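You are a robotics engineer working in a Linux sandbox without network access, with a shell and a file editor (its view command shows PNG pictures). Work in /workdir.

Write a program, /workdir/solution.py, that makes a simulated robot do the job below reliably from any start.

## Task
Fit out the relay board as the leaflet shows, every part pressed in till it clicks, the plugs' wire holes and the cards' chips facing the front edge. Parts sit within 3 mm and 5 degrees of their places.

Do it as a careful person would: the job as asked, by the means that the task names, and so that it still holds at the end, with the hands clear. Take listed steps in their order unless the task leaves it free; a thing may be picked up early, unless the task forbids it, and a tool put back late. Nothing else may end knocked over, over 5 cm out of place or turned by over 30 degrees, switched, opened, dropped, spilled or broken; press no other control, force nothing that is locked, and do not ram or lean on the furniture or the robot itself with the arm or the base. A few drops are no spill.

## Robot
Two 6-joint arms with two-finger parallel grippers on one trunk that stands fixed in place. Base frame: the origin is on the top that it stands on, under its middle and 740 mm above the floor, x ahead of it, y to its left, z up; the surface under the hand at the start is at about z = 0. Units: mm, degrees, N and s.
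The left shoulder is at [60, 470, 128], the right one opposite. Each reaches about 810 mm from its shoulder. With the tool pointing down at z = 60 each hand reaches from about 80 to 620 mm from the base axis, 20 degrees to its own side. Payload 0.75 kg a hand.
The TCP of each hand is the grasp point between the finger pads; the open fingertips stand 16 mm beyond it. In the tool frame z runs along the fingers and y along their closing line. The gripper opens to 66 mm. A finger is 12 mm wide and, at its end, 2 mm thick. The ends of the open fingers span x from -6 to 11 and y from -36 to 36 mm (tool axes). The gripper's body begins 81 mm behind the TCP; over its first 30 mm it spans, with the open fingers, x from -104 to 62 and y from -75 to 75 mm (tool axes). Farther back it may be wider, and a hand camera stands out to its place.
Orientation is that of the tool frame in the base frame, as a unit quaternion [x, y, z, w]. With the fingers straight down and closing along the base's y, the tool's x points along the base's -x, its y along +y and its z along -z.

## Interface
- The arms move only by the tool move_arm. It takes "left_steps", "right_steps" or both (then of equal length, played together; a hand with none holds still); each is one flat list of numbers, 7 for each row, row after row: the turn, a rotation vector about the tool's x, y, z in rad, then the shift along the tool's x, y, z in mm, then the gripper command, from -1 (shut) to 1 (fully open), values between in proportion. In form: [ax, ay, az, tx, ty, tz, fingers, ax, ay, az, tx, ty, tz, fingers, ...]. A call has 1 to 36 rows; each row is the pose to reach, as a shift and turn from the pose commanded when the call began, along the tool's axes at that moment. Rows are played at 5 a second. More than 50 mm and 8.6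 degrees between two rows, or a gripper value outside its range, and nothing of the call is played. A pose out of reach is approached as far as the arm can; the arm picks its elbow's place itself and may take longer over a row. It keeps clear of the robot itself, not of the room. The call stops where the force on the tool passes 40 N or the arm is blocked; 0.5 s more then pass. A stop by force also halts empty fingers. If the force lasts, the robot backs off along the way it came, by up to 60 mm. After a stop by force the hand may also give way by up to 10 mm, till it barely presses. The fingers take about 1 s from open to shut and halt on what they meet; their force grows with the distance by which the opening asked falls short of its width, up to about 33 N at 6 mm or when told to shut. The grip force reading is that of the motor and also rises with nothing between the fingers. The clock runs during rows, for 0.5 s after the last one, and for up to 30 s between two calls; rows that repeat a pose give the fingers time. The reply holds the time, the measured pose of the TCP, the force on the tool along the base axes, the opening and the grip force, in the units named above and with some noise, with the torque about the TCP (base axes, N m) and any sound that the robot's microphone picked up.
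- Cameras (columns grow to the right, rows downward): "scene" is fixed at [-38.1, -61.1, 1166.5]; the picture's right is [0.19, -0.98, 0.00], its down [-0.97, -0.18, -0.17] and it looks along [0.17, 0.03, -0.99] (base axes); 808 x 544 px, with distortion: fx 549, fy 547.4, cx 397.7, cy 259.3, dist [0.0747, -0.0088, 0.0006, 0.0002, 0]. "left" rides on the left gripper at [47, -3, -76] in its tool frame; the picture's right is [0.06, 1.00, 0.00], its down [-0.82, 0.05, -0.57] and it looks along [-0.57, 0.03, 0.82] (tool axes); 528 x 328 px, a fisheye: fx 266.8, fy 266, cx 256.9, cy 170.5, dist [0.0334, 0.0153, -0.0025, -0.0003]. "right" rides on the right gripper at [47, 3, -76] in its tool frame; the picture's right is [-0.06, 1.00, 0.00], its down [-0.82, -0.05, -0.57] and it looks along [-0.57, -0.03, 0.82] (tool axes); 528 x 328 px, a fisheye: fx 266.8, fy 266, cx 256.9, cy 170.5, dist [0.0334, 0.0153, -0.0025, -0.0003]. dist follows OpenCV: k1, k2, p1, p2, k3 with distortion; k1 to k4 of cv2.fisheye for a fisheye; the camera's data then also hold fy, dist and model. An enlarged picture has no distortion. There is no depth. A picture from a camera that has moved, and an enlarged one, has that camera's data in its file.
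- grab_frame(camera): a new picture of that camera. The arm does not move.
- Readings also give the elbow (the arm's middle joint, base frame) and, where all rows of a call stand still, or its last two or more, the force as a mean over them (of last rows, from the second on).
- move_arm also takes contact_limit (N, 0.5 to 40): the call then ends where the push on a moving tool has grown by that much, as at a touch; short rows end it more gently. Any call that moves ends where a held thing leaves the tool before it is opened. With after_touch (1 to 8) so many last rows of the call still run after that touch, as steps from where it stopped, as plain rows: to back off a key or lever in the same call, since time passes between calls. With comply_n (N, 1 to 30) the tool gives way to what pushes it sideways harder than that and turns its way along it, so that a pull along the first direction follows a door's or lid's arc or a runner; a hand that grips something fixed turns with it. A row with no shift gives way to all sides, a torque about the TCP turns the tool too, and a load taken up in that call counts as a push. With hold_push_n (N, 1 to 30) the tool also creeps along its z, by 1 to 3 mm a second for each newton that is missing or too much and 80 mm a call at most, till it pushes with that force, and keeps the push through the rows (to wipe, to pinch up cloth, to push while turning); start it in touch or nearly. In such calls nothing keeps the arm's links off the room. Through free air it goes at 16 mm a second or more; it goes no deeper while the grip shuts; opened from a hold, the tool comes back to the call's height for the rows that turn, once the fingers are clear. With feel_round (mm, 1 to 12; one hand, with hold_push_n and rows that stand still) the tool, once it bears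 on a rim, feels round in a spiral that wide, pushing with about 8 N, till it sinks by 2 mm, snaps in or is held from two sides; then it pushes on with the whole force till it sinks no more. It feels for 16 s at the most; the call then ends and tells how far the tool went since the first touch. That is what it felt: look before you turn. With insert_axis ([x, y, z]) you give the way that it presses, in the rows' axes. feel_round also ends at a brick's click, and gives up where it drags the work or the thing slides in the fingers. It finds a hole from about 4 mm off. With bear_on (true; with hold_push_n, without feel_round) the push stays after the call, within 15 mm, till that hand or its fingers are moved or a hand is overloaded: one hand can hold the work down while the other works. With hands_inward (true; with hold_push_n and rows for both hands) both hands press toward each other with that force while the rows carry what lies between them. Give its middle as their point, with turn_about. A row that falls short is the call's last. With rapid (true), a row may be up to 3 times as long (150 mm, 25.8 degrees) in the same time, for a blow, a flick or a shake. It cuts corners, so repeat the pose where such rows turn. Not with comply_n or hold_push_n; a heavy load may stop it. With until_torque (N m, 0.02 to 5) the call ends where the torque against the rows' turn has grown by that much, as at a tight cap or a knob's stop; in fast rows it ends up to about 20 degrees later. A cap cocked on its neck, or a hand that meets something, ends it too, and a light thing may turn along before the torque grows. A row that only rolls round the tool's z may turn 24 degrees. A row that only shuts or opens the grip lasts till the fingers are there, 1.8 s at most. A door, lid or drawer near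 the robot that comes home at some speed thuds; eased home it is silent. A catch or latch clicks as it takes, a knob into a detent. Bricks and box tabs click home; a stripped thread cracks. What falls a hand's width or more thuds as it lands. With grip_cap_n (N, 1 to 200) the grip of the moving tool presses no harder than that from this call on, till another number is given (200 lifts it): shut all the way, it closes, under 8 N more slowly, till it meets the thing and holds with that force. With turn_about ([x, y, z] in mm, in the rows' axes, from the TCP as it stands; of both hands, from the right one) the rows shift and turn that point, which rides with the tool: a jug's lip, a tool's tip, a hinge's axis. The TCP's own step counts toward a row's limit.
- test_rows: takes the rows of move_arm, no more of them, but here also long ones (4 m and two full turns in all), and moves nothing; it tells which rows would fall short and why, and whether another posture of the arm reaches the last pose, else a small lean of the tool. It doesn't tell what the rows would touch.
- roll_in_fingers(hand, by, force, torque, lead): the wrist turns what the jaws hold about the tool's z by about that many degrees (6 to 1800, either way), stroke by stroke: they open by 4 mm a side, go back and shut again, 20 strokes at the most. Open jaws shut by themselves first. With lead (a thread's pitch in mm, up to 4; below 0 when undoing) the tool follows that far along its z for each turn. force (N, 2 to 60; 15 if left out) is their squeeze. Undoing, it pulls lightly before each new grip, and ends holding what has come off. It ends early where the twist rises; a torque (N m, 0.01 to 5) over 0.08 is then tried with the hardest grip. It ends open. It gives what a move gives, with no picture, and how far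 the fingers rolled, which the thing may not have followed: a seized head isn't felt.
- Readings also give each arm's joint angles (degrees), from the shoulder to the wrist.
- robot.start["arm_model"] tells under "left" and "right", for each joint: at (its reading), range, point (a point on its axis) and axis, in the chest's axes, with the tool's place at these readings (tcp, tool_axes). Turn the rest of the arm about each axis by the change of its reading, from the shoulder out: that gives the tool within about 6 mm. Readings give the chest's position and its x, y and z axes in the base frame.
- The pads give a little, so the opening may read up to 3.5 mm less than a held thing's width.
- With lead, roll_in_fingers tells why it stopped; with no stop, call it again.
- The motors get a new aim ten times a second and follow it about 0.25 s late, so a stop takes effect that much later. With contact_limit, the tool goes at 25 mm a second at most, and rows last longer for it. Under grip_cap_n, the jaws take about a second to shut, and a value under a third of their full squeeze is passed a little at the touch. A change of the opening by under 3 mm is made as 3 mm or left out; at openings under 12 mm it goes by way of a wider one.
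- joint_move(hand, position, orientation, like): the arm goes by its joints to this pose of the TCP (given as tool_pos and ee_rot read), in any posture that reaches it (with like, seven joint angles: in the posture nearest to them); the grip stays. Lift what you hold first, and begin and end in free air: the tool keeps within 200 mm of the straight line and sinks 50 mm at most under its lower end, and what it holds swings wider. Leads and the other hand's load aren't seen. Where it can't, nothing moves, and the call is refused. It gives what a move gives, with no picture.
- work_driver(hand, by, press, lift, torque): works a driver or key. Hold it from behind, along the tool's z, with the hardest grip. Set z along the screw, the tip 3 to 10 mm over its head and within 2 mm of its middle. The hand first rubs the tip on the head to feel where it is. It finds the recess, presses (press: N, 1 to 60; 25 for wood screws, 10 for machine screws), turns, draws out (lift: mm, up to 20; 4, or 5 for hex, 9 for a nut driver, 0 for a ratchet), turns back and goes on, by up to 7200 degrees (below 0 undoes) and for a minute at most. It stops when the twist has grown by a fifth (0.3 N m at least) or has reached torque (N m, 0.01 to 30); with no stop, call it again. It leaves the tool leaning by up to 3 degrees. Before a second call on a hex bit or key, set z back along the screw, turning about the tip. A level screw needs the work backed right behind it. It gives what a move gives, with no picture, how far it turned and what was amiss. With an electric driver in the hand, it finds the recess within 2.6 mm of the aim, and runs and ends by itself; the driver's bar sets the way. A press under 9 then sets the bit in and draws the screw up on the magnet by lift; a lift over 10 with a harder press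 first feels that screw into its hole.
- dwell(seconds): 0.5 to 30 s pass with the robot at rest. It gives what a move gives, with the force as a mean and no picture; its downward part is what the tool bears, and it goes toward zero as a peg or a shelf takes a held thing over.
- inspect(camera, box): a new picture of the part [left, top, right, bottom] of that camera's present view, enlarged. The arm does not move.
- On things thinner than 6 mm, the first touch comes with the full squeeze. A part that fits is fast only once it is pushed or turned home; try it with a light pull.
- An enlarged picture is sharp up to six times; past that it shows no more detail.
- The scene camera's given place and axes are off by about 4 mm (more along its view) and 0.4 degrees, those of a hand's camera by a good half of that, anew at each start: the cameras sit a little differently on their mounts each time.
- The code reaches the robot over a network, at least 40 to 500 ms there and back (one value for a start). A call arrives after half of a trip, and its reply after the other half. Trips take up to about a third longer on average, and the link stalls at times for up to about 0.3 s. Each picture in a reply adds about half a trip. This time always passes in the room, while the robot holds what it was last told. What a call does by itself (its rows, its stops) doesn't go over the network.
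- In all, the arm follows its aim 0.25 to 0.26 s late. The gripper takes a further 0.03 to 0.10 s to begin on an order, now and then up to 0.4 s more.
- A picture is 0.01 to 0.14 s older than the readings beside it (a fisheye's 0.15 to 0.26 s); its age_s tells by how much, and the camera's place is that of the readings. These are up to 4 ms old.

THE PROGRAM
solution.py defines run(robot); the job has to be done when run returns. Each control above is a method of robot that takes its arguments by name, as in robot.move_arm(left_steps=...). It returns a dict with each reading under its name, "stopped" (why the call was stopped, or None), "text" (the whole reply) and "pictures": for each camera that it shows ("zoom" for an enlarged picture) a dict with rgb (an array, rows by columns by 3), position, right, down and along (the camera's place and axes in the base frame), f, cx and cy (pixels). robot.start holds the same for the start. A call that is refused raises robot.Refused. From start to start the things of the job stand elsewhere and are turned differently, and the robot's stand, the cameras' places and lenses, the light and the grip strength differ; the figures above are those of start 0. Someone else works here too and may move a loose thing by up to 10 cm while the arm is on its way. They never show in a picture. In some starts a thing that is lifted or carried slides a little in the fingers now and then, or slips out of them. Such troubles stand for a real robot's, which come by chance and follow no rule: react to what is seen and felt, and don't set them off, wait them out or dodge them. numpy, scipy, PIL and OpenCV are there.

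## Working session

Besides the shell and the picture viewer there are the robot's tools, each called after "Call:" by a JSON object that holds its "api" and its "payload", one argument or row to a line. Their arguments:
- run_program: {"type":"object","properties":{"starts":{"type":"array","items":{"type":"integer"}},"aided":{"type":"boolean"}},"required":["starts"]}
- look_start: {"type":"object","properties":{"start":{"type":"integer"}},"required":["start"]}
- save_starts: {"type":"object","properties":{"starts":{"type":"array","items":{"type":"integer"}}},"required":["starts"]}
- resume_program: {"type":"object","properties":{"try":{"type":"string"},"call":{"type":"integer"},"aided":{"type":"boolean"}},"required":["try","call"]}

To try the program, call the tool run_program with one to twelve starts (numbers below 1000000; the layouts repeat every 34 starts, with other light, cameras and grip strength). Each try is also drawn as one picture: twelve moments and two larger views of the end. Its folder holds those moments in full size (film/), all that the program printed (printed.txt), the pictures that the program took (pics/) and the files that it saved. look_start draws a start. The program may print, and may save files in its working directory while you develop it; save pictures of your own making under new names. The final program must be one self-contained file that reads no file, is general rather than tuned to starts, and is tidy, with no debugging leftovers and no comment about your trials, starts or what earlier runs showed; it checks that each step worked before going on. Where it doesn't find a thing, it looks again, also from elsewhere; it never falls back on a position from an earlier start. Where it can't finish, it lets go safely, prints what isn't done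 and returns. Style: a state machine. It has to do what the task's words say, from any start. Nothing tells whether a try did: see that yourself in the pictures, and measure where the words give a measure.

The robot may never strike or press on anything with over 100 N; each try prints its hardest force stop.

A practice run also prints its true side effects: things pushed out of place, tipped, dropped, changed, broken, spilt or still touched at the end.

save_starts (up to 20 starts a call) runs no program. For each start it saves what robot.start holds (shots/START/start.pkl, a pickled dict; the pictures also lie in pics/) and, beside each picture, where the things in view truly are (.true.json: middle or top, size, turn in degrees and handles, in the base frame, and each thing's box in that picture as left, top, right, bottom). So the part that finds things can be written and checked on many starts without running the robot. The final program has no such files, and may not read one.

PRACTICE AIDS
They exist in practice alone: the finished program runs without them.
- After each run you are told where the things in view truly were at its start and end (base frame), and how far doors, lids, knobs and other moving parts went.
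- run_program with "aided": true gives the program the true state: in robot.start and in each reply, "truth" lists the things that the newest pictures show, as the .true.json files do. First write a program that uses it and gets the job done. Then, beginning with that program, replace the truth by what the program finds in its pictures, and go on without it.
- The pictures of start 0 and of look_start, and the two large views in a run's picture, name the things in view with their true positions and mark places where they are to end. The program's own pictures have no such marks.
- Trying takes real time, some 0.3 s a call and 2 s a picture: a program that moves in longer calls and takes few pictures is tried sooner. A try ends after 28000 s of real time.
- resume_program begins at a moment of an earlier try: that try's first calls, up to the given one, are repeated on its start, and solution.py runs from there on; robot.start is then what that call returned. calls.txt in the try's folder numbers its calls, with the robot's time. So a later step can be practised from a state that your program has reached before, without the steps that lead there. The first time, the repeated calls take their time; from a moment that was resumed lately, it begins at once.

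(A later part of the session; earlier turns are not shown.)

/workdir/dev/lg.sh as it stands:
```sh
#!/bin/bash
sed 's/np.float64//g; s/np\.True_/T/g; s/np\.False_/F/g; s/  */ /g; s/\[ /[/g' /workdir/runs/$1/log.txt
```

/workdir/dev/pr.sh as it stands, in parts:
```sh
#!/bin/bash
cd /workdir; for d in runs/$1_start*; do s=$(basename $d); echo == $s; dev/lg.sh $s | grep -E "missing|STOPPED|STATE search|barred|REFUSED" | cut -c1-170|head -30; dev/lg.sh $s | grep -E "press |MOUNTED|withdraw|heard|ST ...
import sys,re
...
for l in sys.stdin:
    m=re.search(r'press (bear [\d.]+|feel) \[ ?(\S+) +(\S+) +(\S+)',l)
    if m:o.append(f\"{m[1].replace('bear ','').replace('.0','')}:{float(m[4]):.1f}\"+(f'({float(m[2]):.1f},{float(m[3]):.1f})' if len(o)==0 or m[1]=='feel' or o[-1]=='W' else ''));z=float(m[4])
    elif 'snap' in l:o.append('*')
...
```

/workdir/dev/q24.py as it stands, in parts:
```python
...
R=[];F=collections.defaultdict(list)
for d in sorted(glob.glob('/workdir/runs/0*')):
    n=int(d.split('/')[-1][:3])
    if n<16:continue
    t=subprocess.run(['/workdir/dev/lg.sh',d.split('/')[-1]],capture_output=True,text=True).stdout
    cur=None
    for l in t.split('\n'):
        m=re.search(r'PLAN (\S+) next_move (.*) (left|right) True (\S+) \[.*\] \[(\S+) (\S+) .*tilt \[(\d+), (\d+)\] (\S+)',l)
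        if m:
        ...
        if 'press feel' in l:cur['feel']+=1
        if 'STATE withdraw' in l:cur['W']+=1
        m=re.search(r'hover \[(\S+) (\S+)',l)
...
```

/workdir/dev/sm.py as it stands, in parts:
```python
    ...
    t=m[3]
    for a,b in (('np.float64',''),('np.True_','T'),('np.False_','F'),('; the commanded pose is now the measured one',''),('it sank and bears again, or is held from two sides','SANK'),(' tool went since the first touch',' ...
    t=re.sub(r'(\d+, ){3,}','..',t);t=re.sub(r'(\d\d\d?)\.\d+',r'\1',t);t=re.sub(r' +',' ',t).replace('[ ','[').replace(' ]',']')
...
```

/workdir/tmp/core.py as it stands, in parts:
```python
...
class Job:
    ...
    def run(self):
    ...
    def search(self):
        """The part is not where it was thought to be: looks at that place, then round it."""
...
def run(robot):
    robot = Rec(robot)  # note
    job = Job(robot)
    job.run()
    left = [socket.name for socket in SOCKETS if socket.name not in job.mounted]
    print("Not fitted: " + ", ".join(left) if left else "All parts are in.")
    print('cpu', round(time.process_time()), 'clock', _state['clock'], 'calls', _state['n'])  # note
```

```bash
cd /workdir; cat > dev/q30.py <<'E'
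import re,glob,math,numpy as np,collections,subprocess,sys
want=sys.argv[1];out=[]
for d in sorted(glob.glob('/workdir/runs/0*')):
    n=int(d.split('/')[-1][:3])
    if n<int(sys.argv[2]):continue
    t=subprocess.run(['/workdir/dev/lg.sh',d.split('/')[-1]],capture_output=True,text=True).stdout
    cur=None
    for l in t.split('\n'):
        m=re.search(r'PLAN (\S+) next_move (.*) (left|right) True (\S+) \[.*\] \[(\S+) (\S+) .*tilt \[(\d+), (\d+)\] (\S+)',l)
        if m:
            cur=dict(d=d.split('/')[-1].replace('_start',':'),s=m[1],k=m[2],reach=math.hypot(float(m[5])-60,float(m[6])-(470 if m[3]=='left' else -470)),tilt=int(m[8]),span=float(m[9]),o=[],arm=m[3][0])
        if not cur:continue
        o=cur['o']
        m=re.search(r'press (bear [\d.]+|feel) \[ ?(\S+) +(\S+) +(\S+)',l)
        if m:o.append(f"{m[1].replace('bear ','').replace('.0','').replace('feel','f')}:{float(m[4]):.1f}"+(f'({float(m[2]):.1f},{float(m[3]):.1f})' if len(o)==0 or m[1]=='feel' or o[-1]=='W' else ''))
        elif 'snap' in l:o.append('*')
        elif 'STATE withdraw' in l:o.append('W')
        elif 'STATE poke' in l:o.append('POKE')
        elif 'STATE release' in l:
            if want in cur['k']:out.append(cur)
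            cur=None
for c in sorted(out,key=lambda c:(c['k'],round(c['span']),c['reach'])):print(c['d'],c['s'],c['arm'],int(c['reach']),c['tilt'],round(c['span']),' '.join(c['o'])[:170])
E
python dev/q30.py plug 17
```

```text
018:136 X2 r 594 8 18 5:4.9(1.0,-0.3) 7:4.7 11:4.7 * 15:0.7 16:0.7
017:135 X2 r 594 16 18 5:6.0(-0.5,0.7) * f:1.2(-0.5,0.4) 16:0.8
018:144 X2 r 605 16 18 5:7.0(-0.4,1.2) * f:0.6(0.6,-0.2) 16:0.3
017:127 X2 r 606 16 18 5:4.2(0.7,1.1) * 7:0.7 16:0.6
021:154 X2 r 652 24 18 5:6.7(-0.3,0.5) * f:1.3(-0.3,1.3) 16:0.7
021:149 X2 r 653 24 18 5:7.8(-0.8,2.8) f:4.2(-0.9,1.9) 7:4.0 * 11:0.9 16:0.8
022:155 X2 r 653 24 18 5:6.2(0.5,-0.0) f:3.2(0.6,3.4) 7:3.1 11:3.0 15:3.0 19:3.0 23:2.7 W 5:2.8(0.6,2.0) 7:2.4 11:2.4 15:2.2 19:1.8 23:1.3 27:1.2 31:1.0
021:153 X2 r 655 24 18 5:7.6(-1.1,2.0) f:6.3(-1.2,1.2) f:3.1(-1.1,2.8) 7:2.9 11:2.9 15:2.9 19:2.7 23:2.5 27:-1.2 27:-1.2 31:-2.3 31:-2.7
022:187 X2 l 352 0 38 5:5.8(0.3,0.4) * f:0.8(0.3,0.9) 16:-0.1
022:155 X2 l 357 0 38 5:3.9(0.5,0.3) 7:3.4 11:3.4 15:3.1 19:2.9 23:-0.6 23:-0.6 W 5:3.2(-0.8,0.5) 7:1.7 7:1.7 11:1.5 15:1.1 19:1.1 23:1.1 27:1.1
018:143 X2 r 450 0 38 5:7.7(-0.8,0.4) f:2.7(1.4,-0.6) * 7:-0.1 16:-0.7
018:141 X2 r 461 0 38 5:5.5(0.4,-0.1) 7:3.9 7:3.7 * 11:0.1 16:-0.1
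021:151 X2 r 463 0 38 5:5.9(-0.3,1.0) f:3.5(-0.3,0.1) 7:3.4 * 11:-0.7 16:-0.8
022:157 X2 r 463 0 38 5:7.3(0.3,0.5) f:4.7(0.0,-0.5) 7:4.3 * 11:0.9 16:0.8
022:158 X2 r 463 0 38 5:5.5(0.6,0.6) f:3.3(0.6,-0.0) 7:3.1 * 11:-0.7 16:-1.0
018:139 X2 r 465 0 38 5:4.6(0.0,1.0) 7:4.0 * 11:0.1 16:0.0
017:111 X2 r 514 0 38 5:5.0(0.1,0.9) 7:4.9 11:4.8 15:4.7 * 19:-0.9 16:-1.0
017:113 X2 r 545 0 38 5:7.1(-0.1,0.6) * f:0.7(-0.0,0.0) 16:0.8
018:138 X2 r 553 0 38 5:4.8(-0.8,0.1) 7:4.8 11:4.3 * 15:-1.1 16:-1.1
022:206 X2 r 553 0 38 5:4.5(0.2,0.3) 7:4.4 11:4.3 * 15:-1.3 16:-1.3
021:172 X2 r 554 0 38 5:5.3(-0.3,0.4) 7:5.1 11:4.7 * 15:-0.8 16:-0.8
021:146 X2 r 556 0 38 5:6.5(-0.8,0.8) * f:-0.2(-0.6,0.4) 16:-0.7
018:140 X2 r 558 0 38 5:3.4(-0.2,0.8) 7:3.0 * 11:-0.4 16:-0.5
017:130 X2 r 558 0 38 5:6.0(-0.6,1.1) * f:0.0(-0.8,0.3) 16:-0.2
021:150 X2 r 559 0 38 5:5.0(1.1,0.6) 7:4.2 * 11:0.3 16:0.2
022:159 X2 r 559 0 38 5:3.4(-0.3,-0.2) 7:3.4 11:2.5 * 15:-0.8 16:-0.7
018:142 X2 r 560 0 38 5:5.7(-0.3,0.6) * f:-0.1(-0.4,-0.2) 16:-0.1
021:152 X2 r 560 8 38 5:5.4(1.5,1.4) 7:5.4 11:5.4 * 15:-0.4 16:-0.5
017:122 X2 r 562 0 38 5:7.0(-0.7,1.1) * f:0.1(-0.7,-0.8) 16:-0.5
021:151 X4 r 362 0 18 5:4.8(0.2,-0.2) 7:4.4 11:3.5 * 15:0.5 16:0.3
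018:139 X4 r 365 8 18 5:6.2(-0.3,0.4) * f:1.1(0.1,0.7) 16:0.7
017:111 X4 r 413 0 18 5:5.6(-0.3,-0.3) * f:-0.2(-0.4,0.8) 16:-0.3
022:159 X4 r 456 0 18 5:5.3(-0.4,-0.6) 7:4.1 7:4.0 11:3.2 * 15:-0.1 16:-0.2
018:143 X4 r 345 0 30 5:4.1(0.3,0.0) 7:3.3 * 11:-0.4 16:-0.7
018:141 X4 r 361 0 30 5:5.8(0.2,-0.0) * f:0.9(0.3,-0.3) 16:-0.1
022:158 X4 r 363 0 30 5:4.7(0.2,0.0) 7:3.4 7:3.2 11:2.7 * 15:-0.5 16:-0.8
022:157 X4 r 363 0 30 5:5.7(-0.3,0.1) * f:-0.4(0.0,0.1) 16:-0.7
017:113 X4 r 439 0 30 5:5.3(0.4,0.2) 7:4.2 7:4.1 * 11:0.4 16:0.3
018:138 X4 r 449 0 30 5:5.7(-0.0,0.7) W 5:4.6(-0.1,0.5) 7:3.2 7:3.2 * 11:-0.1 16:-0.4
022:206 X4 r 450 0 30 5:4.5(-0.1,0.5) 7:3.3 7:3.2 * 11:-1.0 16:-1.3
021:172 X4 r 450 0 30 5:8.0(-0.3,0.1) * f:2.0(-0.1,-1.1) 16:1.5
021:146 X4 r 452 0 30 5:5.1(0.1,0.5) 7:4.8 * 11:-0.5 16:-0.8
018:140 X4 r 454 0 30 5:5.5(0.6,0.2) * f:-0.0(0.5,0.8) 16:-0.2
017:130 X4 r 454 0 30 5:6.7(0.6,1.2) W 5:6.2(0.6,-0.5) * f:0.1(0.6,-0.2) 16:0.0
021:150 X4 r 455 0 30 5:4.9(0.3,0.4) 7:4.0 * 11:0.4 16:0.2
022:155 X4 l 456 0 30 5:6.3(0.1,-1.0) * f:-0.8(0.2,0.7) 16:-0.8
018:142 X4 r 457 0 30 5:5.8(-0.2,0.2) * f:0.1(0.1,-0.3) 16:0.0
021:152 X4 r 458 0 30 5:5.7(0.8,0.1) * f:-0.1(0.6,0.5) 16:-0.1
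017:122 X4 r 460 0 30 5:5.8(0.2,-0.0) * f:0.2(0.3,-1.1) 16:-0.3
018:136 X4 r 486 0 30 5:5.2(0.2,0.5) 7:5.0 11:2.5 * 11:-0.6 16:-0.9
017:135 X4 r 487 0 30 5:5.2(0.2,0.8) 7:3.8 7:3.7 * 11:0.6 16:0.5
018:144 X4 r 501 0 30 5:5.7(0.3,0.7) * f:-0.1(0.4,0.2) 16:-0.3
017:127 X4 r 501 0 30 5:5.0(0.4,0.1) 7:4.0 7:3.4 * 11:-0.3 16:-0.4
021:154 X4 r 547 0 30 5:6.0(0.4,-0.1) * f:0.4(0.6,0.3) 16:0.2
022:155 X4 r 547 0 30 5:4.8(0.8,-0.2) 7:2.8 7:2.8 11:2.7 * 15:-0.7 16:-0.8
021:149 X4 r 548 0 30 5:2.7(0.4,0.8) 7:2.7 11:2.3 * 15:-1.1 16:-1.2
022:187 X4 r 550 0 30 5:6.6(0.4,0.7) * f:-0.1(0.2,-0.7) 16:-0.5
021:153 X4 r 550 0 30 5:5.2(0.2,0.4) 7:5.2 11:5.0 * 15:-0.7 16:-0.8
021:149 X1 l 307 24 18 5:6.1(0.3,-1.1) * f:0.2(0.2,-0.9) 16:0.2
018:144 X1 l 346 24 18 5:5.7(-0.1,-0.8) * f:1.3(-0.1,-0.4) 16:1.0
018:143 X1 r 503 0 18 5:5.5(1.7,0.9) 7:5.5 11:5.2 * 15:-0.5 16:-0.5
022:157 X1 r 514 0 18 5:5.2(0.8,-0.2) 7:3.8 7:3.7 11:3.0 * 15:-0.2 16:-0.3
017:113 X1 r 599 16 18 5:6.8(-0.7,-0.3) f:4.2(-0.5,-0.9) 7:4.2 * 11:1.4 16:1.4
018:138 X1 r 606 16 18 5:6.0(-0.9,1.2) f:2.9(-1.7,-0.3) 7:2.7 * 11:-0.5 16:-0.7
022:206 X1 r 606 16 18 5:4.5(-0.4,0.6) 7:4.4 11:4.3 * 15:-1.1 16:-1.2
021:172 X1 r 606 16 18 5:8.8(3.0,0.2) W 5:4.9(-0.7,0.9) 7:4.8 11:4.6 * 15:-0.9 16:-1.0
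021:146 X1 r 609 16 18 5:6.2(-0.3,0.6) * f:0.5(-0.1,-0.2) 16:-0.1
017:130 X1 r 610 16 18 5:4.5(-0.0,-0.4) 7:4.3 * 11:0.7 16:0.7
021:150 X1 r 611 16 18 5:7.3(1.1,0.9) * f:1.2(0.9,-0.0) 16:0.7
022:159 X1 r 612 16 18 5:6.2(0.7,0.4) f:3.5(0.0,-1.0) * 7:0.2 16:0.2
018:142 X1 r 612 16 18 5:8.7(-0.8,4.2) * f:0.4(0.1,-0.1) 16:0.2
021:152 X1 r 613 24 18 5:8.7(-0.6,3.2) f:3.6(2.2,1.7) 7:3.8 * 11:0.4 16:0.4
017:122 X1 r 615 16 18 5:6.6(0.2,-0.1) * f:1.1(0.0,-0.1) 16:0.8
017:135 X1 r 648 24 18 5:8.0(-0.6,1.3) * f:1.3(-0.3,0.2) 16:0.9
017:127 X1 r 658 24 18 5:7.4(-0.7,-0.1) * f:0.1(0.7,1.7) 16:-0.2
021:153 X1 l 304 0 23 5:5.3(-0.0,-0.1) 7:4.9 11:3.1 * 11:0.3 16:-0.5
022:187 X1 l 305 0 23 5:5.4(0.4,0.5) 7:3.7 7:3.4 * 11:0.2 16:-0.2
021:154 X1 l 307 0 23 5:5.2(0.1,-0.5) 7:4.9 * 11:-0.1 16:-1.0
022:155 X1 l 311 0 23 5:4.8(0.3,0.8) 7:3.3 7:3.1 * 11:-0.5 16:-0.8
018:136 X1 l 325 0 23 5:5.3(0.0,-0.8) 7:5.0 * 11:-0.6 16:-0.9
018:140 X1 l 390 0 23 5:5.7(0.1,-0.3) W 5:5.6(-0.1,-0.4) * f:-0.3(-0.0,0.7) 16:-0.6
018:141 X1 r 513 0 23 5:7.5(0.9,1.2) * f:0.9(1.1,-0.5) 16:0.5
021:151 X1 r 514 0 23 5:5.4(-0.8,0.7) 7:5.3 11:5.2 * 15:-0.7 16:-0.7
022:158 X1 r 515 0 23 5:5.7(0.4,0.9) * f:-0.5(0.6,-0.8) 16:-0.8
018:139 X1 r 517 0 23 5:8.4(0.3,1.7) * f:2.2(0.1,0.6) 16:2.0
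017:111 X1 r 566 8 23 5:4.6(-0.3,0.5) 7:4.2 11:4.2 15:4.2 * 19:-1.3 16:-1.2
018:143 X3 r 397 0 15 5:5.8(0.9,0.3) * f:-0.0(0.7,0.5) 16:-0.3
021:153 X3 l 401 8 15 5:6.2(-0.4,-1.2) * W 5:6.6(-0.0,-1.0) * f:-0.2(-0.2,-0.1) 16:-0.6
022:187 X3 l 401 8 15 5:6.4(0.2,-0.1) * f:1.6(0.3,0.6) 16:-0.1
021:154 X3 l 403 0 15 5:5.8(-0.5,-0.3) W 5:5.8(-0.2,-0.2) f:3.4(-0.4,0.2) 7:3.4 * 11:-0.4 16:-0.6
021:149 X3 l 403 0 15 5:5.5(-0.8,-0.2) * f:-0.0(-0.7,-0.2) 16:-0.5
022:155 X3 l 406 0 15 5:5.9(0.3,0.2) * f:0.0(0.2,0.9) 16:-0.3
018:141 X3 r 410 0 15 5:6.5(0.4,0.0) * f:1.6(0.2,-0.4) 16:0.7
021:151 X3 r 412 0 15 5:4.1(-0.0,0.3) 7:3.3 * 11:-0.2 16:-0.3
022:157 X3 r 412 0 15 5:5.8(0.3,0.2) f:3.5(0.5,-0.1) * 7:1.1 16:-0.1
022:158 X3 r 413 0 15 5:5.1(0.2,0.3) 7:5.0 11:2.8 11:2.7 * 15:-0.5 16:-0.7
018:139 X3 r 415 0 15 5:4.5(-0.5,0.9) 7:3.5 * 11:0.2 16:-0.0
017:111 X3 r 463 0 15 5:5.7(0.2,1.0) W 5:5.4(-0.1,0.7) 7:5.3 11:5.2 * 15:-0.4 16:-0.5
017:113 X3 r 492 0 15 5:6.2(0.5,0.3) * f:0.7(0.3,-0.1) 16:0.5
018:138 X3 r 501 0 15 5:5.5(-0.6,0.2) f:3.4(-0.4,-0.2) * 7:-0.1 16:-0.7
022:206 X3 r 501 0 15 5:6.0(-0.1,0.9) * f:0.0(-0.3,0.2) 16:-0.6
021:172 X3 r 502 0 15 5:6.0(-0.9,0.6) W 5:4.4(-0.9,-0.1) 7:3.9 * 11:-0.3 16:-0.6
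021:146 X3 r 504 0 15 5:5.8(0.4,0.7) * f:-0.1(0.4,0.6) 16:-0.3
018:140 X3 r 505 0 15 5:4.1(0.6,0.7) 7:3.8 * 11:0.2 16:-0.0
017:130 X3 r 506 0 15 5:6.0(0.2,0.6) * f:0.8(0.1,-0.3) 16:0.5
021:150 X3 r 507 0 15 5:7.0(0.9,0.9) * f:0.9(0.8,0.5) 16:0.6
022:159 X3 r 507 0 15 5:6.2(0.1,0.3) * f:1.1(0.2,-0.3) 16:-0.1
018:142 X3 r 508 0 15 5:6.0(0.0,-0.2) * f:1.0(0.0,-0.1) 16:0.7
021:152 X3 r 509 0 15 5:8.4(-1.2,1.4) W 5:5.8(0.0,0.9) * f:-0.0(0.3,0.8) 16:-0.1
017:122 X3 r 511 0 15 5:6.7(-0.2,-0.1) * f:0.7(-0.1,-1.1) 16:0.6
018:136 X3 r 540 0 15 5:4.1(0.1,0.1) 7:3.6 11:2.9 * 15:-0.5 16:-0.7
018:144 X3 r 553 0 15 5:5.8(0.6,0.1) * f:0.5(0.4,0.3) 16:0.1
017:127 X3 r 553 0 15 5:6.3(0.9,0.7) * f:0.5(0.5,0.8) 16:0.1
017:135 X3 l 429 0 18 5:5.6(-0.1,-0.6) * f:-0.0(0.1,-1.0) 16:-0.2
```

```bash
cd /workdir; grep -h "out of reach" runs/*/log.txt | grep TEXT | sed 's/^\[[0-9 ]*\]//' | cut -c1-260 | sort | uniq -c | sort -rn | head -30; grep -h "PLAN.* True " runs/02[12]*/log.txt | sed 's/np.float64//g' | awk '{for(i=1;i<=NF;i++) if($i=="True") print $4, $(i-1), $(i+1)}' | sort -k3 -n -r | head -60 | column -c 200
```

```text
      6  TEXT left hand out of reach, approached as far as the arm can: row 22 (row 22: the arm would meet the robot's body; short by 4.0 mm and 0.0 degrees)
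      5  TEXT left hand out of reach, approached as far as the arm can: row 8 (row 8: the arm would meet the robot's body; short by 4.0 mm and 0.0 degrees)
      5  TEXT left hand out of reach, approached as far as the arm can: row 1 (row 1: the arm can't take that pose from this posture; short by 0.0 mm and 3.0 degrees)
      2  TEXT right hand out of reach, approached as far as the arm can: row 7 (row 7: the arm would meet the robot's body; short by 5.0 mm and 0.0 degrees)
      2  TEXT right hand out of reach, approached as far as the arm can: row 1 (row 1: the arm can't take that pose from this posture; short by 0.0 mm and 3.0 degrees)
      2  TEXT left hand out of reach, approached as far as the arm can: row 9 (row 9: the arm would meet the robot's body; short by 4.0 mm and 0.0 degrees)
      2  TEXT left hand out of reach, approached as far as the arm can: row 8 (row 8: the arm would meet the robot's body; short by 3.0 mm and 0.0 degrees)
      2  TEXT left hand out of reach, approached as far as the arm can: row 21 (row 21: the arm would meet the robot's body; short by 4.0 mm and 0.0 degrees)
      2  TEXT left hand out of reach, approached as far as the arm can: row 20 (row 20: the arm would meet the robot's body; short by 4.0 mm and 0.0 degrees)
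      2  TEXT left hand out of reach, approached as far as the arm can: row 1 (row 1: the arm would meet the robot's body; short by 6.0 mm and 1.0 degrees)
      1  TEXT right hand out of reach, approached as far as the arm can: row 1 (row 1: the arm is stretched; short by 0.0 mm and 3.0 degrees)
      1  TEXT left hand out of reach, approached as far as the arm can: row 8 (row 8: the arm would meet the robot's body; short by 5.0 mm and 0.0 degrees)
      1  TEXT left hand out of reach, approached as far as the arm can: row 7 (row 7: the arm would meet the robot's body; short by 3.0 mm and 2.0 degrees)
      1  TEXT left hand out of reach, approached as far as the arm can: row 7 (row 7: the arm would meet the robot's body; short by 3.0 mm and 0.0 degrees)
      1  TEXT left hand out of reach, approached as far as the arm can: row 3 (row 3: joint 5 at its end (1 is at the shoulder); short by 22.0 mm and 0.0 degrees)
      1  TEXT left hand out of reach, approached as far as the arm can: row 29 (row 29: the arm would meet the robot's body; short by 3.0 mm and 9.0 degrees)
      1  TEXT left hand out of reach, approached as far as the arm can: row 29 (row 29: the arm would meet the robot's body; short by 1.0 mm and 7.0 degrees)
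      1  TEXT left hand out of reach, approached as far as the arm can: row 27 (row 27: joint 1 at its end (1 is at the shoulder); short by 11.0 mm and 7.0 degrees)
      1  TEXT left hand out of reach, approached as far as the arm can: row 26 (row 26: the arm would meet the robot's body; short by 2.0 mm and 7.0 degrees)
      1  TEXT left hand out of reach, approached as far as the arm can: row 22 (row 22: the arm would meet the robot's body; short by 5.0 mm and 0.0 degrees)
      1  TEXT left hand out of reach, approached as far as the arm can: row 22 (row 22: the arm would meet the robot's body; short by 3.0 mm and 0.0 degrees)
      1  TEXT left hand out of reach, approached as far as the arm can: row 20 (row 20: the arm would meet the robot's body; short by 3.0 mm and 0.0 degrees)
      1  TEXT left hand out of reach, approached as far as the arm can: row 17 (row 17: the arm would meet the robot's body; short by 4.0 mm and 0.0 degrees)
      1  TEXT left hand out of reach, approached as far as the arm can: row 16 (row 16: the arm would meet the robot's body; short by 4.0 mm and 0.0 degrees)
      1  TEXT left hand out of reach, approached as far as the arm can: row 11 (row 11: joint 6 at its end (1 is at the shoulder); short by 18.0 mm and 7.0 degrees)
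      1  TEXT left hand out of reach, approached as far as the arm can: row 10 (row 10: joint 6 at its end (1 is at the shoulder); short by 3.0 mm and 7.0 degrees)
      1  TEXT left hand out of reach, approached as far as the arm can: row 1 (row 1: the arm would meet the robot's body; short by 5.0 mm and 1.0 degrees)
      1  TEXT left hand out of reach, approached as far as the arm can: row 1 (row 1: the arm would meet the robot's body; short by 30.0 mm and 7.0 degrees)
      1  TEXT left hand out of reach, approached as far as the arm can: row 1 (row 1: the arm would meet the robot's body; short by 24.0 mm and 6.0 degrees)
      1  TEXT left hand out of reach, approached as far as the arm can: row 1 (row 1: the arm would meet the robot's body; short by 13.0 mm and 1.0 degrees)bash: column: command not found
```

```bash
cd /workdir; cat dev/ed.py; cat dev/w14.py; grep -h "PLAN.* True " runs/02[12]*/log.txt | sed 's/np.float64//g' | awk '{for(i=1;i<=NF;i++) if($i=="True") print $4, $(i-1), $(i+1)}' | sort -k3 -n -r | head -70 | tr '\n' ';'
```

```text
def sub(p,*pairs):
    p='/workdir/src/'+p;t=open(p).read()
    for a,b in zip(pairs[::2],pairs[1::2]):
        assert t.count(a)==1,(p,t.count(a),a)
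        t=t.replace(a,b)
    open(p,'w').write(t)

def cut(p,a,b,new=''):
    p='/workdir/src/'+p;t=open(p).read();assert t.count(a)==1,(a,t.count(a));i=t.index(a);j=t.index(b,i) if b else len(t)
    open(p,'w').write(t[:i]+new+t[j:])
from w3 import *
dump=lambda **k:None
only=lambda todo,tries:todo
Arm.passes=lambda *a:True
def _glide(s,path,opening=None): s.aim=s.joints=path[-1]
Arm.glide=_glide;Arm.open_to=lambda *a:None
SECOND={0:(401,231,-45),1:(38,346,-15),2:(173,264,95),4:(103,7,85),8:(489,247,-45),10:(221,202,90),12:(37,307,72),14:(79,258,87),15:(317,318,35),16:(24,205,50),18:(61,228,98),19:(300,403,28),20:(174,379,-55),21:(396,356,15),22:(27,285,48),24:(28,262,-25),26:(31,114,50),27:(146,-5,-38),28:(160,358,90),31:(106,10,45),32:(487,275,-55)}
def layout(s):
    st=start_of(s);job=Job(Fake(st));p=st['pictures']['scene'];v=View(p,given_pose(p))
    f=f'../tmp/lay{s}.pkl'
    if not os.path.exists(f):pickle.dump((find_board(v)[0],find_leaflet(v)[0]),open(f,'wb'))
    job.board,job.leaflet=pickle.load(open(f,'rb'));job.furnish()
    T=json.load(open(f'../shots/{s}/pics/000_scene.true.json'));T=T if isinstance(T,list) else T['things']
    for t in T:
        k=KINDS[kname(t['name'])];r=k.rests[0] if t['tilt']<5 else min(k.rests[1:],key=lambda r:abs(carry(r,k.corners)[:,2].max()-t['foot_top_z'][1])+abs(r[2,2])*9)
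        job.loose.append(Part(k,shift(*t['centre'][:2])@turn_z(t['yaw']-90)@r))
    if s in SECOND:
        x,y,h=SECOND[s];k=KINDS['heat sink'];job.loose.append(Part(k,shift(x,y)@turn_z(h+float(os.environ.get('FLIP',0)))@k.rests[1]))
    return job
if __name__=='__main__':
  for s in map(int,sys.argv[1:]):
    job=layout(s);t0=time.process_time();o=[''];job.examine=lambda p:o.append('NONE ')
    for a in job.arms: job.park(a)
    while True:
        st=job.choose()
        if st==job.finish:break
        if st!=job.approach:continue
        m,p=job.move,job.part;a=m.arm
        o.append(('' if p.kind.name==job.socket.takes else '('+p.kind.name+')')+(a.name[0].upper() if m.inserts else a.name[0])+'*'*int(m.cost>15)+(f'~{m.twist}' if m.twist else ''))
        if os.environ.get('V')==job.socket.name:print(p.middle.round(),p.pose[:3,2],'->',m.target[:3,3].round(),m.target[:3,2],m.arm.name,m.hold[:3,2],round(m.cost,1))
        p.pose=m.target;p.roomy=True;job.parked.discard(a);a.aim=a.solve(m.target@m.hold@shift(z=-STAND_OFF))
        if m.inserts:job.loose.remove(p);job.mounted[job.socket.name]=p;o.append(str(round(math.degrees(math.acos(min(1,-m.hold[2,2])))) or '')+' ')
    print(s,f'{time.process_time()-t0:.0f}s',''.join(o),[len(a.barred) for a in job.arms])
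F4 left 6.2;F4 left 6.1;F4 left 6.1;X2 right 5.4;X2 right 5.3;X2 right 5.3;X2 right 5.1;X2 right 5.0;F4 left 5.0;Q2 left 4.3;Q2 left 3.9;X1 left 3.6;Q2 left 3.1;DC-DC right 2.9;DC-DC right 2.9;X1 right 2.5;K4 right 2.5;K3 left 2.5;K3 left 2.5;K3 left 2.5;X1 right 2.4;X1 right 2.1;X1 right 2.0;F3 left 1.9;X1 right 1.8;X1 right 1.8;K4 left 1.8;K4 left 1.8;K4 left 1.8;F3 left 1.8;K4 left 1.5;K4 left 1.5;K4 left 1.4;Q1 right 1.3;F3 right 1.3;K2 left 1.2;K2 left 1.2;F2 right 1.2;DC-DC left 1.2;K2 left 1.1;F4 left 0.8;F4 left 0.8;X4 right 0.7;X4 right 0.7;X3 left 0.7;X3 left 0.7;X2 right 0.7;X1 right 0.7;Q1 left 0.7;Q1 left 0.7;F4 right 0.7;F4 left 0.7;F4 left 0.7;F4 left 0.7;F4 left 0.7;CONTROL left 0.7;CONTROL left 0.7;CONTROL left 0.7;CONTROL left 0.7;Q1 left 0.5;DC-DC right 0.5;X2 right 0.3;X2 right 0.3;X3 left 0.1;X2 right 0.1;X1 left 0.1;X1 left 0.1;K3 left 0.1;K3 left 0.1;F2 left 0.1;
```

```bash
cd /workdir; python dev/q30.py converter 16; python dev/q30.py relay 16 | grep -E "f:|W"; python dev/q30.py fuse 16 | grep -E "W";  python dev/q30.py sink 16 | grep -E "f:|W"
```

```text
021:150 DC-DC r 550 0 25 5:2.0(0.2,-0.1) 7:1.9 11:1.9 * 15:0.8 16:0.8
016:114 DC-DC r 632 24 25 5:2.2(-0.1,1.3) 7:2.1 11:2.0 15:1.9 * 19:0.8 16:0.9
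022:187 DC-DC r 636 24 25 5:6.6(3.1,0.9) f:1.9(-0.1,0.0) 7:1.1 * 11:0.1 16:0.0
021:153 DC-DC r 636 24 25 5:6.8(2.0,-0.2) f:1.5(-0.9,1.1) 7:0.7 * 11:-0.6 16:-0.7
018:143 DC-DC r 442 0 51 5:4.0(0.7,-1.5) W 5:2.0(0.4,-1.9) 7:2.0 11:1.9 15:1.8 * 19:0.7 16:0.8
021:151 DC-DC r 469 0 51 5:1.6(-0.4,0.6) 7:1.5 11:1.3 * 15:0.8 16:0.6
018:141 DC-DC r 469 0 51 5:5.3(1.1,-0.2) W 5:7.7(-0.7,2.8) f:2.5(0.2,-1.4) 7:2.1 11:1.9 * 15:0.9 16:0.9
022:158 DC-DC r 470 0 51 5:1.9(-0.0,-0.5) 7:1.9 11:1.7 * 15:0.5 16:0.5
016:126 DC-DC r 471 0 51 5:1.4(0.7,-0.6) 7:1.4 11:1.3 15:1.1 * 19:0.2 16:0.3
022:157 DC-DC r 472 0 51 5:1.9(0.1,-0.9) 7:1.9 11:1.7 15:1.6 * 19:0.7 16:0.8
018:139 DC-DC r 474 0 51 5:1.7(-0.4,0.5) 7:1.6 11:1.5 15:1.4 * 19:0.6 16:0.6
021:149 DC-DC l 510 0 51 5:6.8(-0.1,1.2) f:1.7(-0.7,-1.7) 7:1.9 11:1.8 * 15:0.8 16:0.8
021:154 DC-DC l 511 0 51 5:2.1(0.3,0.2) 7:2.1 11:1.9 * 15:0.7 16:0.7
022:155 DC-DC l 515 8 51 5:2.0(-0.6,0.1) 7:1.7 11:1.6 * 15:0.9 16:0.9
017:111 DC-DC r 516 0 51 5:2.3(0.5,-0.0) 7:2.2 11:2.0 * 15:1.3 16:1.3
017:113 DC-DC r 522 8 51 5:2.8(0.1,0.7) 7:2.6 11:2.4 * 15:1.7 16:1.5
018:138 DC-DC r 543 0 51 5:1.2(-0.8,0.6) 7:1.0 11:0.8 15:0.8 * 19:-0.5 16:-0.2
021:172 DC-DC r 545 0 51 5:3.8(0.3,0.1) 7:3.6 11:1.1 11:1.4 15:1.0 * 19:0.0 16:0.2
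022:206 DC-DC r 545 0 51 5:0.8(0.0,-0.5) 7:0.7 11:0.6 * 15:-0.0 16:-0.3
021:146 DC-DC r 545 0 51 5:1.8(-0.3,0.2) 7:1.4 11:1.4 15:1.2 * 19:0.1 16:0.1
018:144 DC-DC l 547 16 51 5:2.0(1.1,0.4) 7:1.6 11:1.6 15:1.4 19:1.3 * 23:-0.0 16:0.2
018:140 DC-DC r 549 0 51 5:1.8(0.6,0.6) 7:1.9 11:1.8 * 15:0.8 16:0.7
018:142 DC-DC r 553 0 51 5:2.1(0.2,-0.8) 7:1.8 11:1.8 * 15:0.6 16:0.6
022:159 DC-DC r 553 0 51 5:5.0(-0.5,-0.4) f:2.2(0.7,0.9) 7:1.7 11:1.5 * 15:0.8 16:0.7
021:152 DC-DC r 556 0 51 5:2.2(-0.4,0.3) 7:2.3 11:2.1 * 15:1.2 16:1.1
017:122 DC-DC r 559 0 51 5:5.1(-0.8,0.5) f:2.2(-0.3,1.1) 7:2.3 11:2.1 * 15:1.2 16:1.2
018:136 DC-DC r 563 8 51 5:4.9(1.5,-0.1) f:2.0(0.6,-1.0) 7:1.7 11:1.4 * 15:0.3 16:0.3
017:135 DC-DC r 565 8 51 5:5.6(-0.6,0.3) W 5:5.2(1.3,1.7) W 5:2.2(0.2,0.4) 7:2.1 11:2.1 15:2.0 * 19:1.0 16:1.0
017:127 DC-DC r 590 16 51 5:2.8(-0.3,-0.3) 7:1.9 11:1.8 15:1.7 * 19:0.7 16:0.8
017:130 DC-DC l 591 16 51 5:2.7(-0.0,1.1) 7:2.4 11:2.4 15:2.3 * 19:1.3 16:1.2
018:142 K4 l 583 8 22 5:8.3(2.1,1.1) f:1.9(-0.1,1.0) 7:1.5 * 11:0.4 16:0.3
017:130 K4 l 587 8 22 5:6.3(0.4,0.6) W 5:8.5(-1.7,2.3) f:1.6(0.9,0.7) 7:1.4 11:1.4 * 15:0.7 16:0.7
017:111 K4 l 628 24 22 5:5.8(0.3,0.8) * f:0.3(0.9,0.7) 16:-0.1
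016:114 K1 l 380 0 28 5:6.0(0.3,0.4) * f:0.2(-0.3,1.0) 16:0.4
016:103 K1 l 442 0 28 5:6.5(0.4,-0.2) f:1.2(-0.6,0.8) 7:0.9 * 11:-0.2 16:-0.3
021:172 K1 l 452 0 28 5:6.3(0.7,-0.1) f:1.6(0.2,0.3) 7:1.6 * 11:0.9 16:0.9
021:149 K4 l 500 0 28 5:5.8(-0.2,-1.4) W 5:6.0(-0.1,-1.3) f:1.6(-0.7,-1.0) 7:1.7 11:1.5 * 15:0.6 16:0.6
022:159 K4 r 504 0 28 5:5.5(0.5,-0.3) f:1.4(-0.3,-1.1) 7:1.4 11:1.2 * 15:0.3 16:0.3
016:114 K4 l 506 0 28 5:5.6(0.1,0.6) f:1.6(-0.4,0.9) 7:1.6 11:1.5 * 15:0.4 16:0.4
022:157 K1 l 528 0 28 5:6.6(1.4,-0.7) f:2.2(0.7,-0.3) 7:2.2 * 11:1.0 16:1.0
016:126 K1 l 544 0 28 5:5.6(-0.0,1.5) * f:-0.1(-0.4,2.0) 16:-0.1
017:113 K4 l 562 8 28 5:6.2(0.3,0.1) f:1.5(-0.4,0.5) 7:1.2 * 11:0.5 16:0.3
017:113 K3 l 512 16 22 5:6.1(-1.0,-0.1) f:1.6(-0.4,-0.4) 7:1.3 * 11:0.6 16:0.6
017:111 K3 l 579 8 22 5:6.1(0.0,1.0) f:2.1(0.7,-0.0) 7:1.5 * 11:0.3 16:0.2
018:139 K3 l 625 24 22 5:5.9(0.5,-0.6) f:1.1(-0.6,0.4) 7:0.8 * 11:-0.1 16:-0.2
017:135 K3 l 466 0 28 5:6.7(0.7,-1.2) f:1.9(0.2,-0.6) 7:1.6 * 11:0.8 16:0.8
016:103 K2 l 487 0 28 5:6.0(0.5,0.2) W 5:1.6(-0.6,1.1) 7:1.4 11:1.4 * 15:0.1 16:-0.0
017:122 K2 l 487 0 28 5:5.5(0.6,0.0) * f:0.8(0.3,0.4) 16:0.4
018:138 K2 l 496 0 28 5:6.2(-0.1,-0.9) * f:0.4(-0.2,-0.7) 16:0.4
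022:157 F2 l 554 0 16 5:11.8(-0.1,0.3) f:8.8(-3.1,0.2) f:8.6(-3.8,0.0) W 5:6.8(-0.4,0.4) * f:0.4(-0.6,0.3) 16:0.3
022:155 Q1 l 419 0 30 5:20.6(0.2,0.5) f:1.1(0.2,0.3) 7:1.0 * 11:0.0 16:-0.1
017:135 Q2 l 451 0 30 5:22.9(-1.1,0.4) W 5:23.1(0.9,-0.2) W 5:23.0(1.5,0.3) f:0.3(0.6,-4.5) 7:0.2 * 11:-1.1 16:-1.1
016:114 Q2 l 458 0 30 5:22.8(0.7,0.4) f:-0.2(-0.1,-3.4) 7:-0.2 11:-0.2 * 15:-0.9 16:-0.9
016:103 Q1 l 478 0 30 5:22.0(0.0,-0.6) f:-0.6(-0.2,2.2) 7:-0.8 * 11:-1.8 16:-1.9
017:127 Q2 l 479 0 30 5:22.8(0.9,0.8) W 5:22.5(-0.3,0.1) f:0.1(0.1,-4.2) 7:-0.3 * 11:-1.4 16:-1.6
017:113 Q2 l 493 0 30 5:22.9(-0.5,-0.3) f:0.3(0.5,-3.0) 7:0.1 * 11:-1.1 16:-1.2
017:122 Q2 l 520 0 30 5:22.5(1.5,-0.1) f:-0.2(0.9,-4.5) 7:-0.5 * 11:-1.8 16:-1.9
016:103 Q2 l 520 0 30 5:22.3(0.8,0.6) f:-0.4(0.5,-2.7) 7:-0.8 * 11:-1.6 16:-1.8
017:130 Q2 l 525 0 30 5:23.1(-1.1,-0.9) f:0.3(0.1,-4.5) 7:-0.0 * 11:-1.2 16:-1.3
018:143 Q1 l 533 0 30 5:21.2(1.0,-0.6) f:1.2(0.5,0.1) 7:0.9 * 11:-0.1 16:-0.2
017:111 Q2 l 562 0 30 5:22.4(-0.1,0.4) f:-0.1(-0.3,4.7) 7:-0.4 * 11:-1.5 16:-1.6
016:126 Q1 r 578 8 30 5:21.4(0.2,1.4) * f:-1.9(-0.9,-0.5) 16:-2.5
022:158 Q2 l 608 24 30 5:22.7(-0.2,0.4) f:2.3(-1.1,1.5) 7:2.1 * 11:1.0 16:0.9
022:157 Q2 l 609 24 30 5:22.3(-0.1,0.2) f:1.8(0.8,-0.5) 7:1.7 11:1.5 * 15:0.9 16:0.8
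021:151 Q2 l 614 24 30 5:23.1(-1.6,1.1) f:1.3(0.1,-0.7) 7:1.2 11:1.1 * 15:0.4 16:0.4
016:126 Q2 l 622 24 30 5:29.3(3.7,-2.0) f:-0.3(-1.7,2.1) 7:-0.0 11:-0.1 * 15:-1.3 16:-1.3
```

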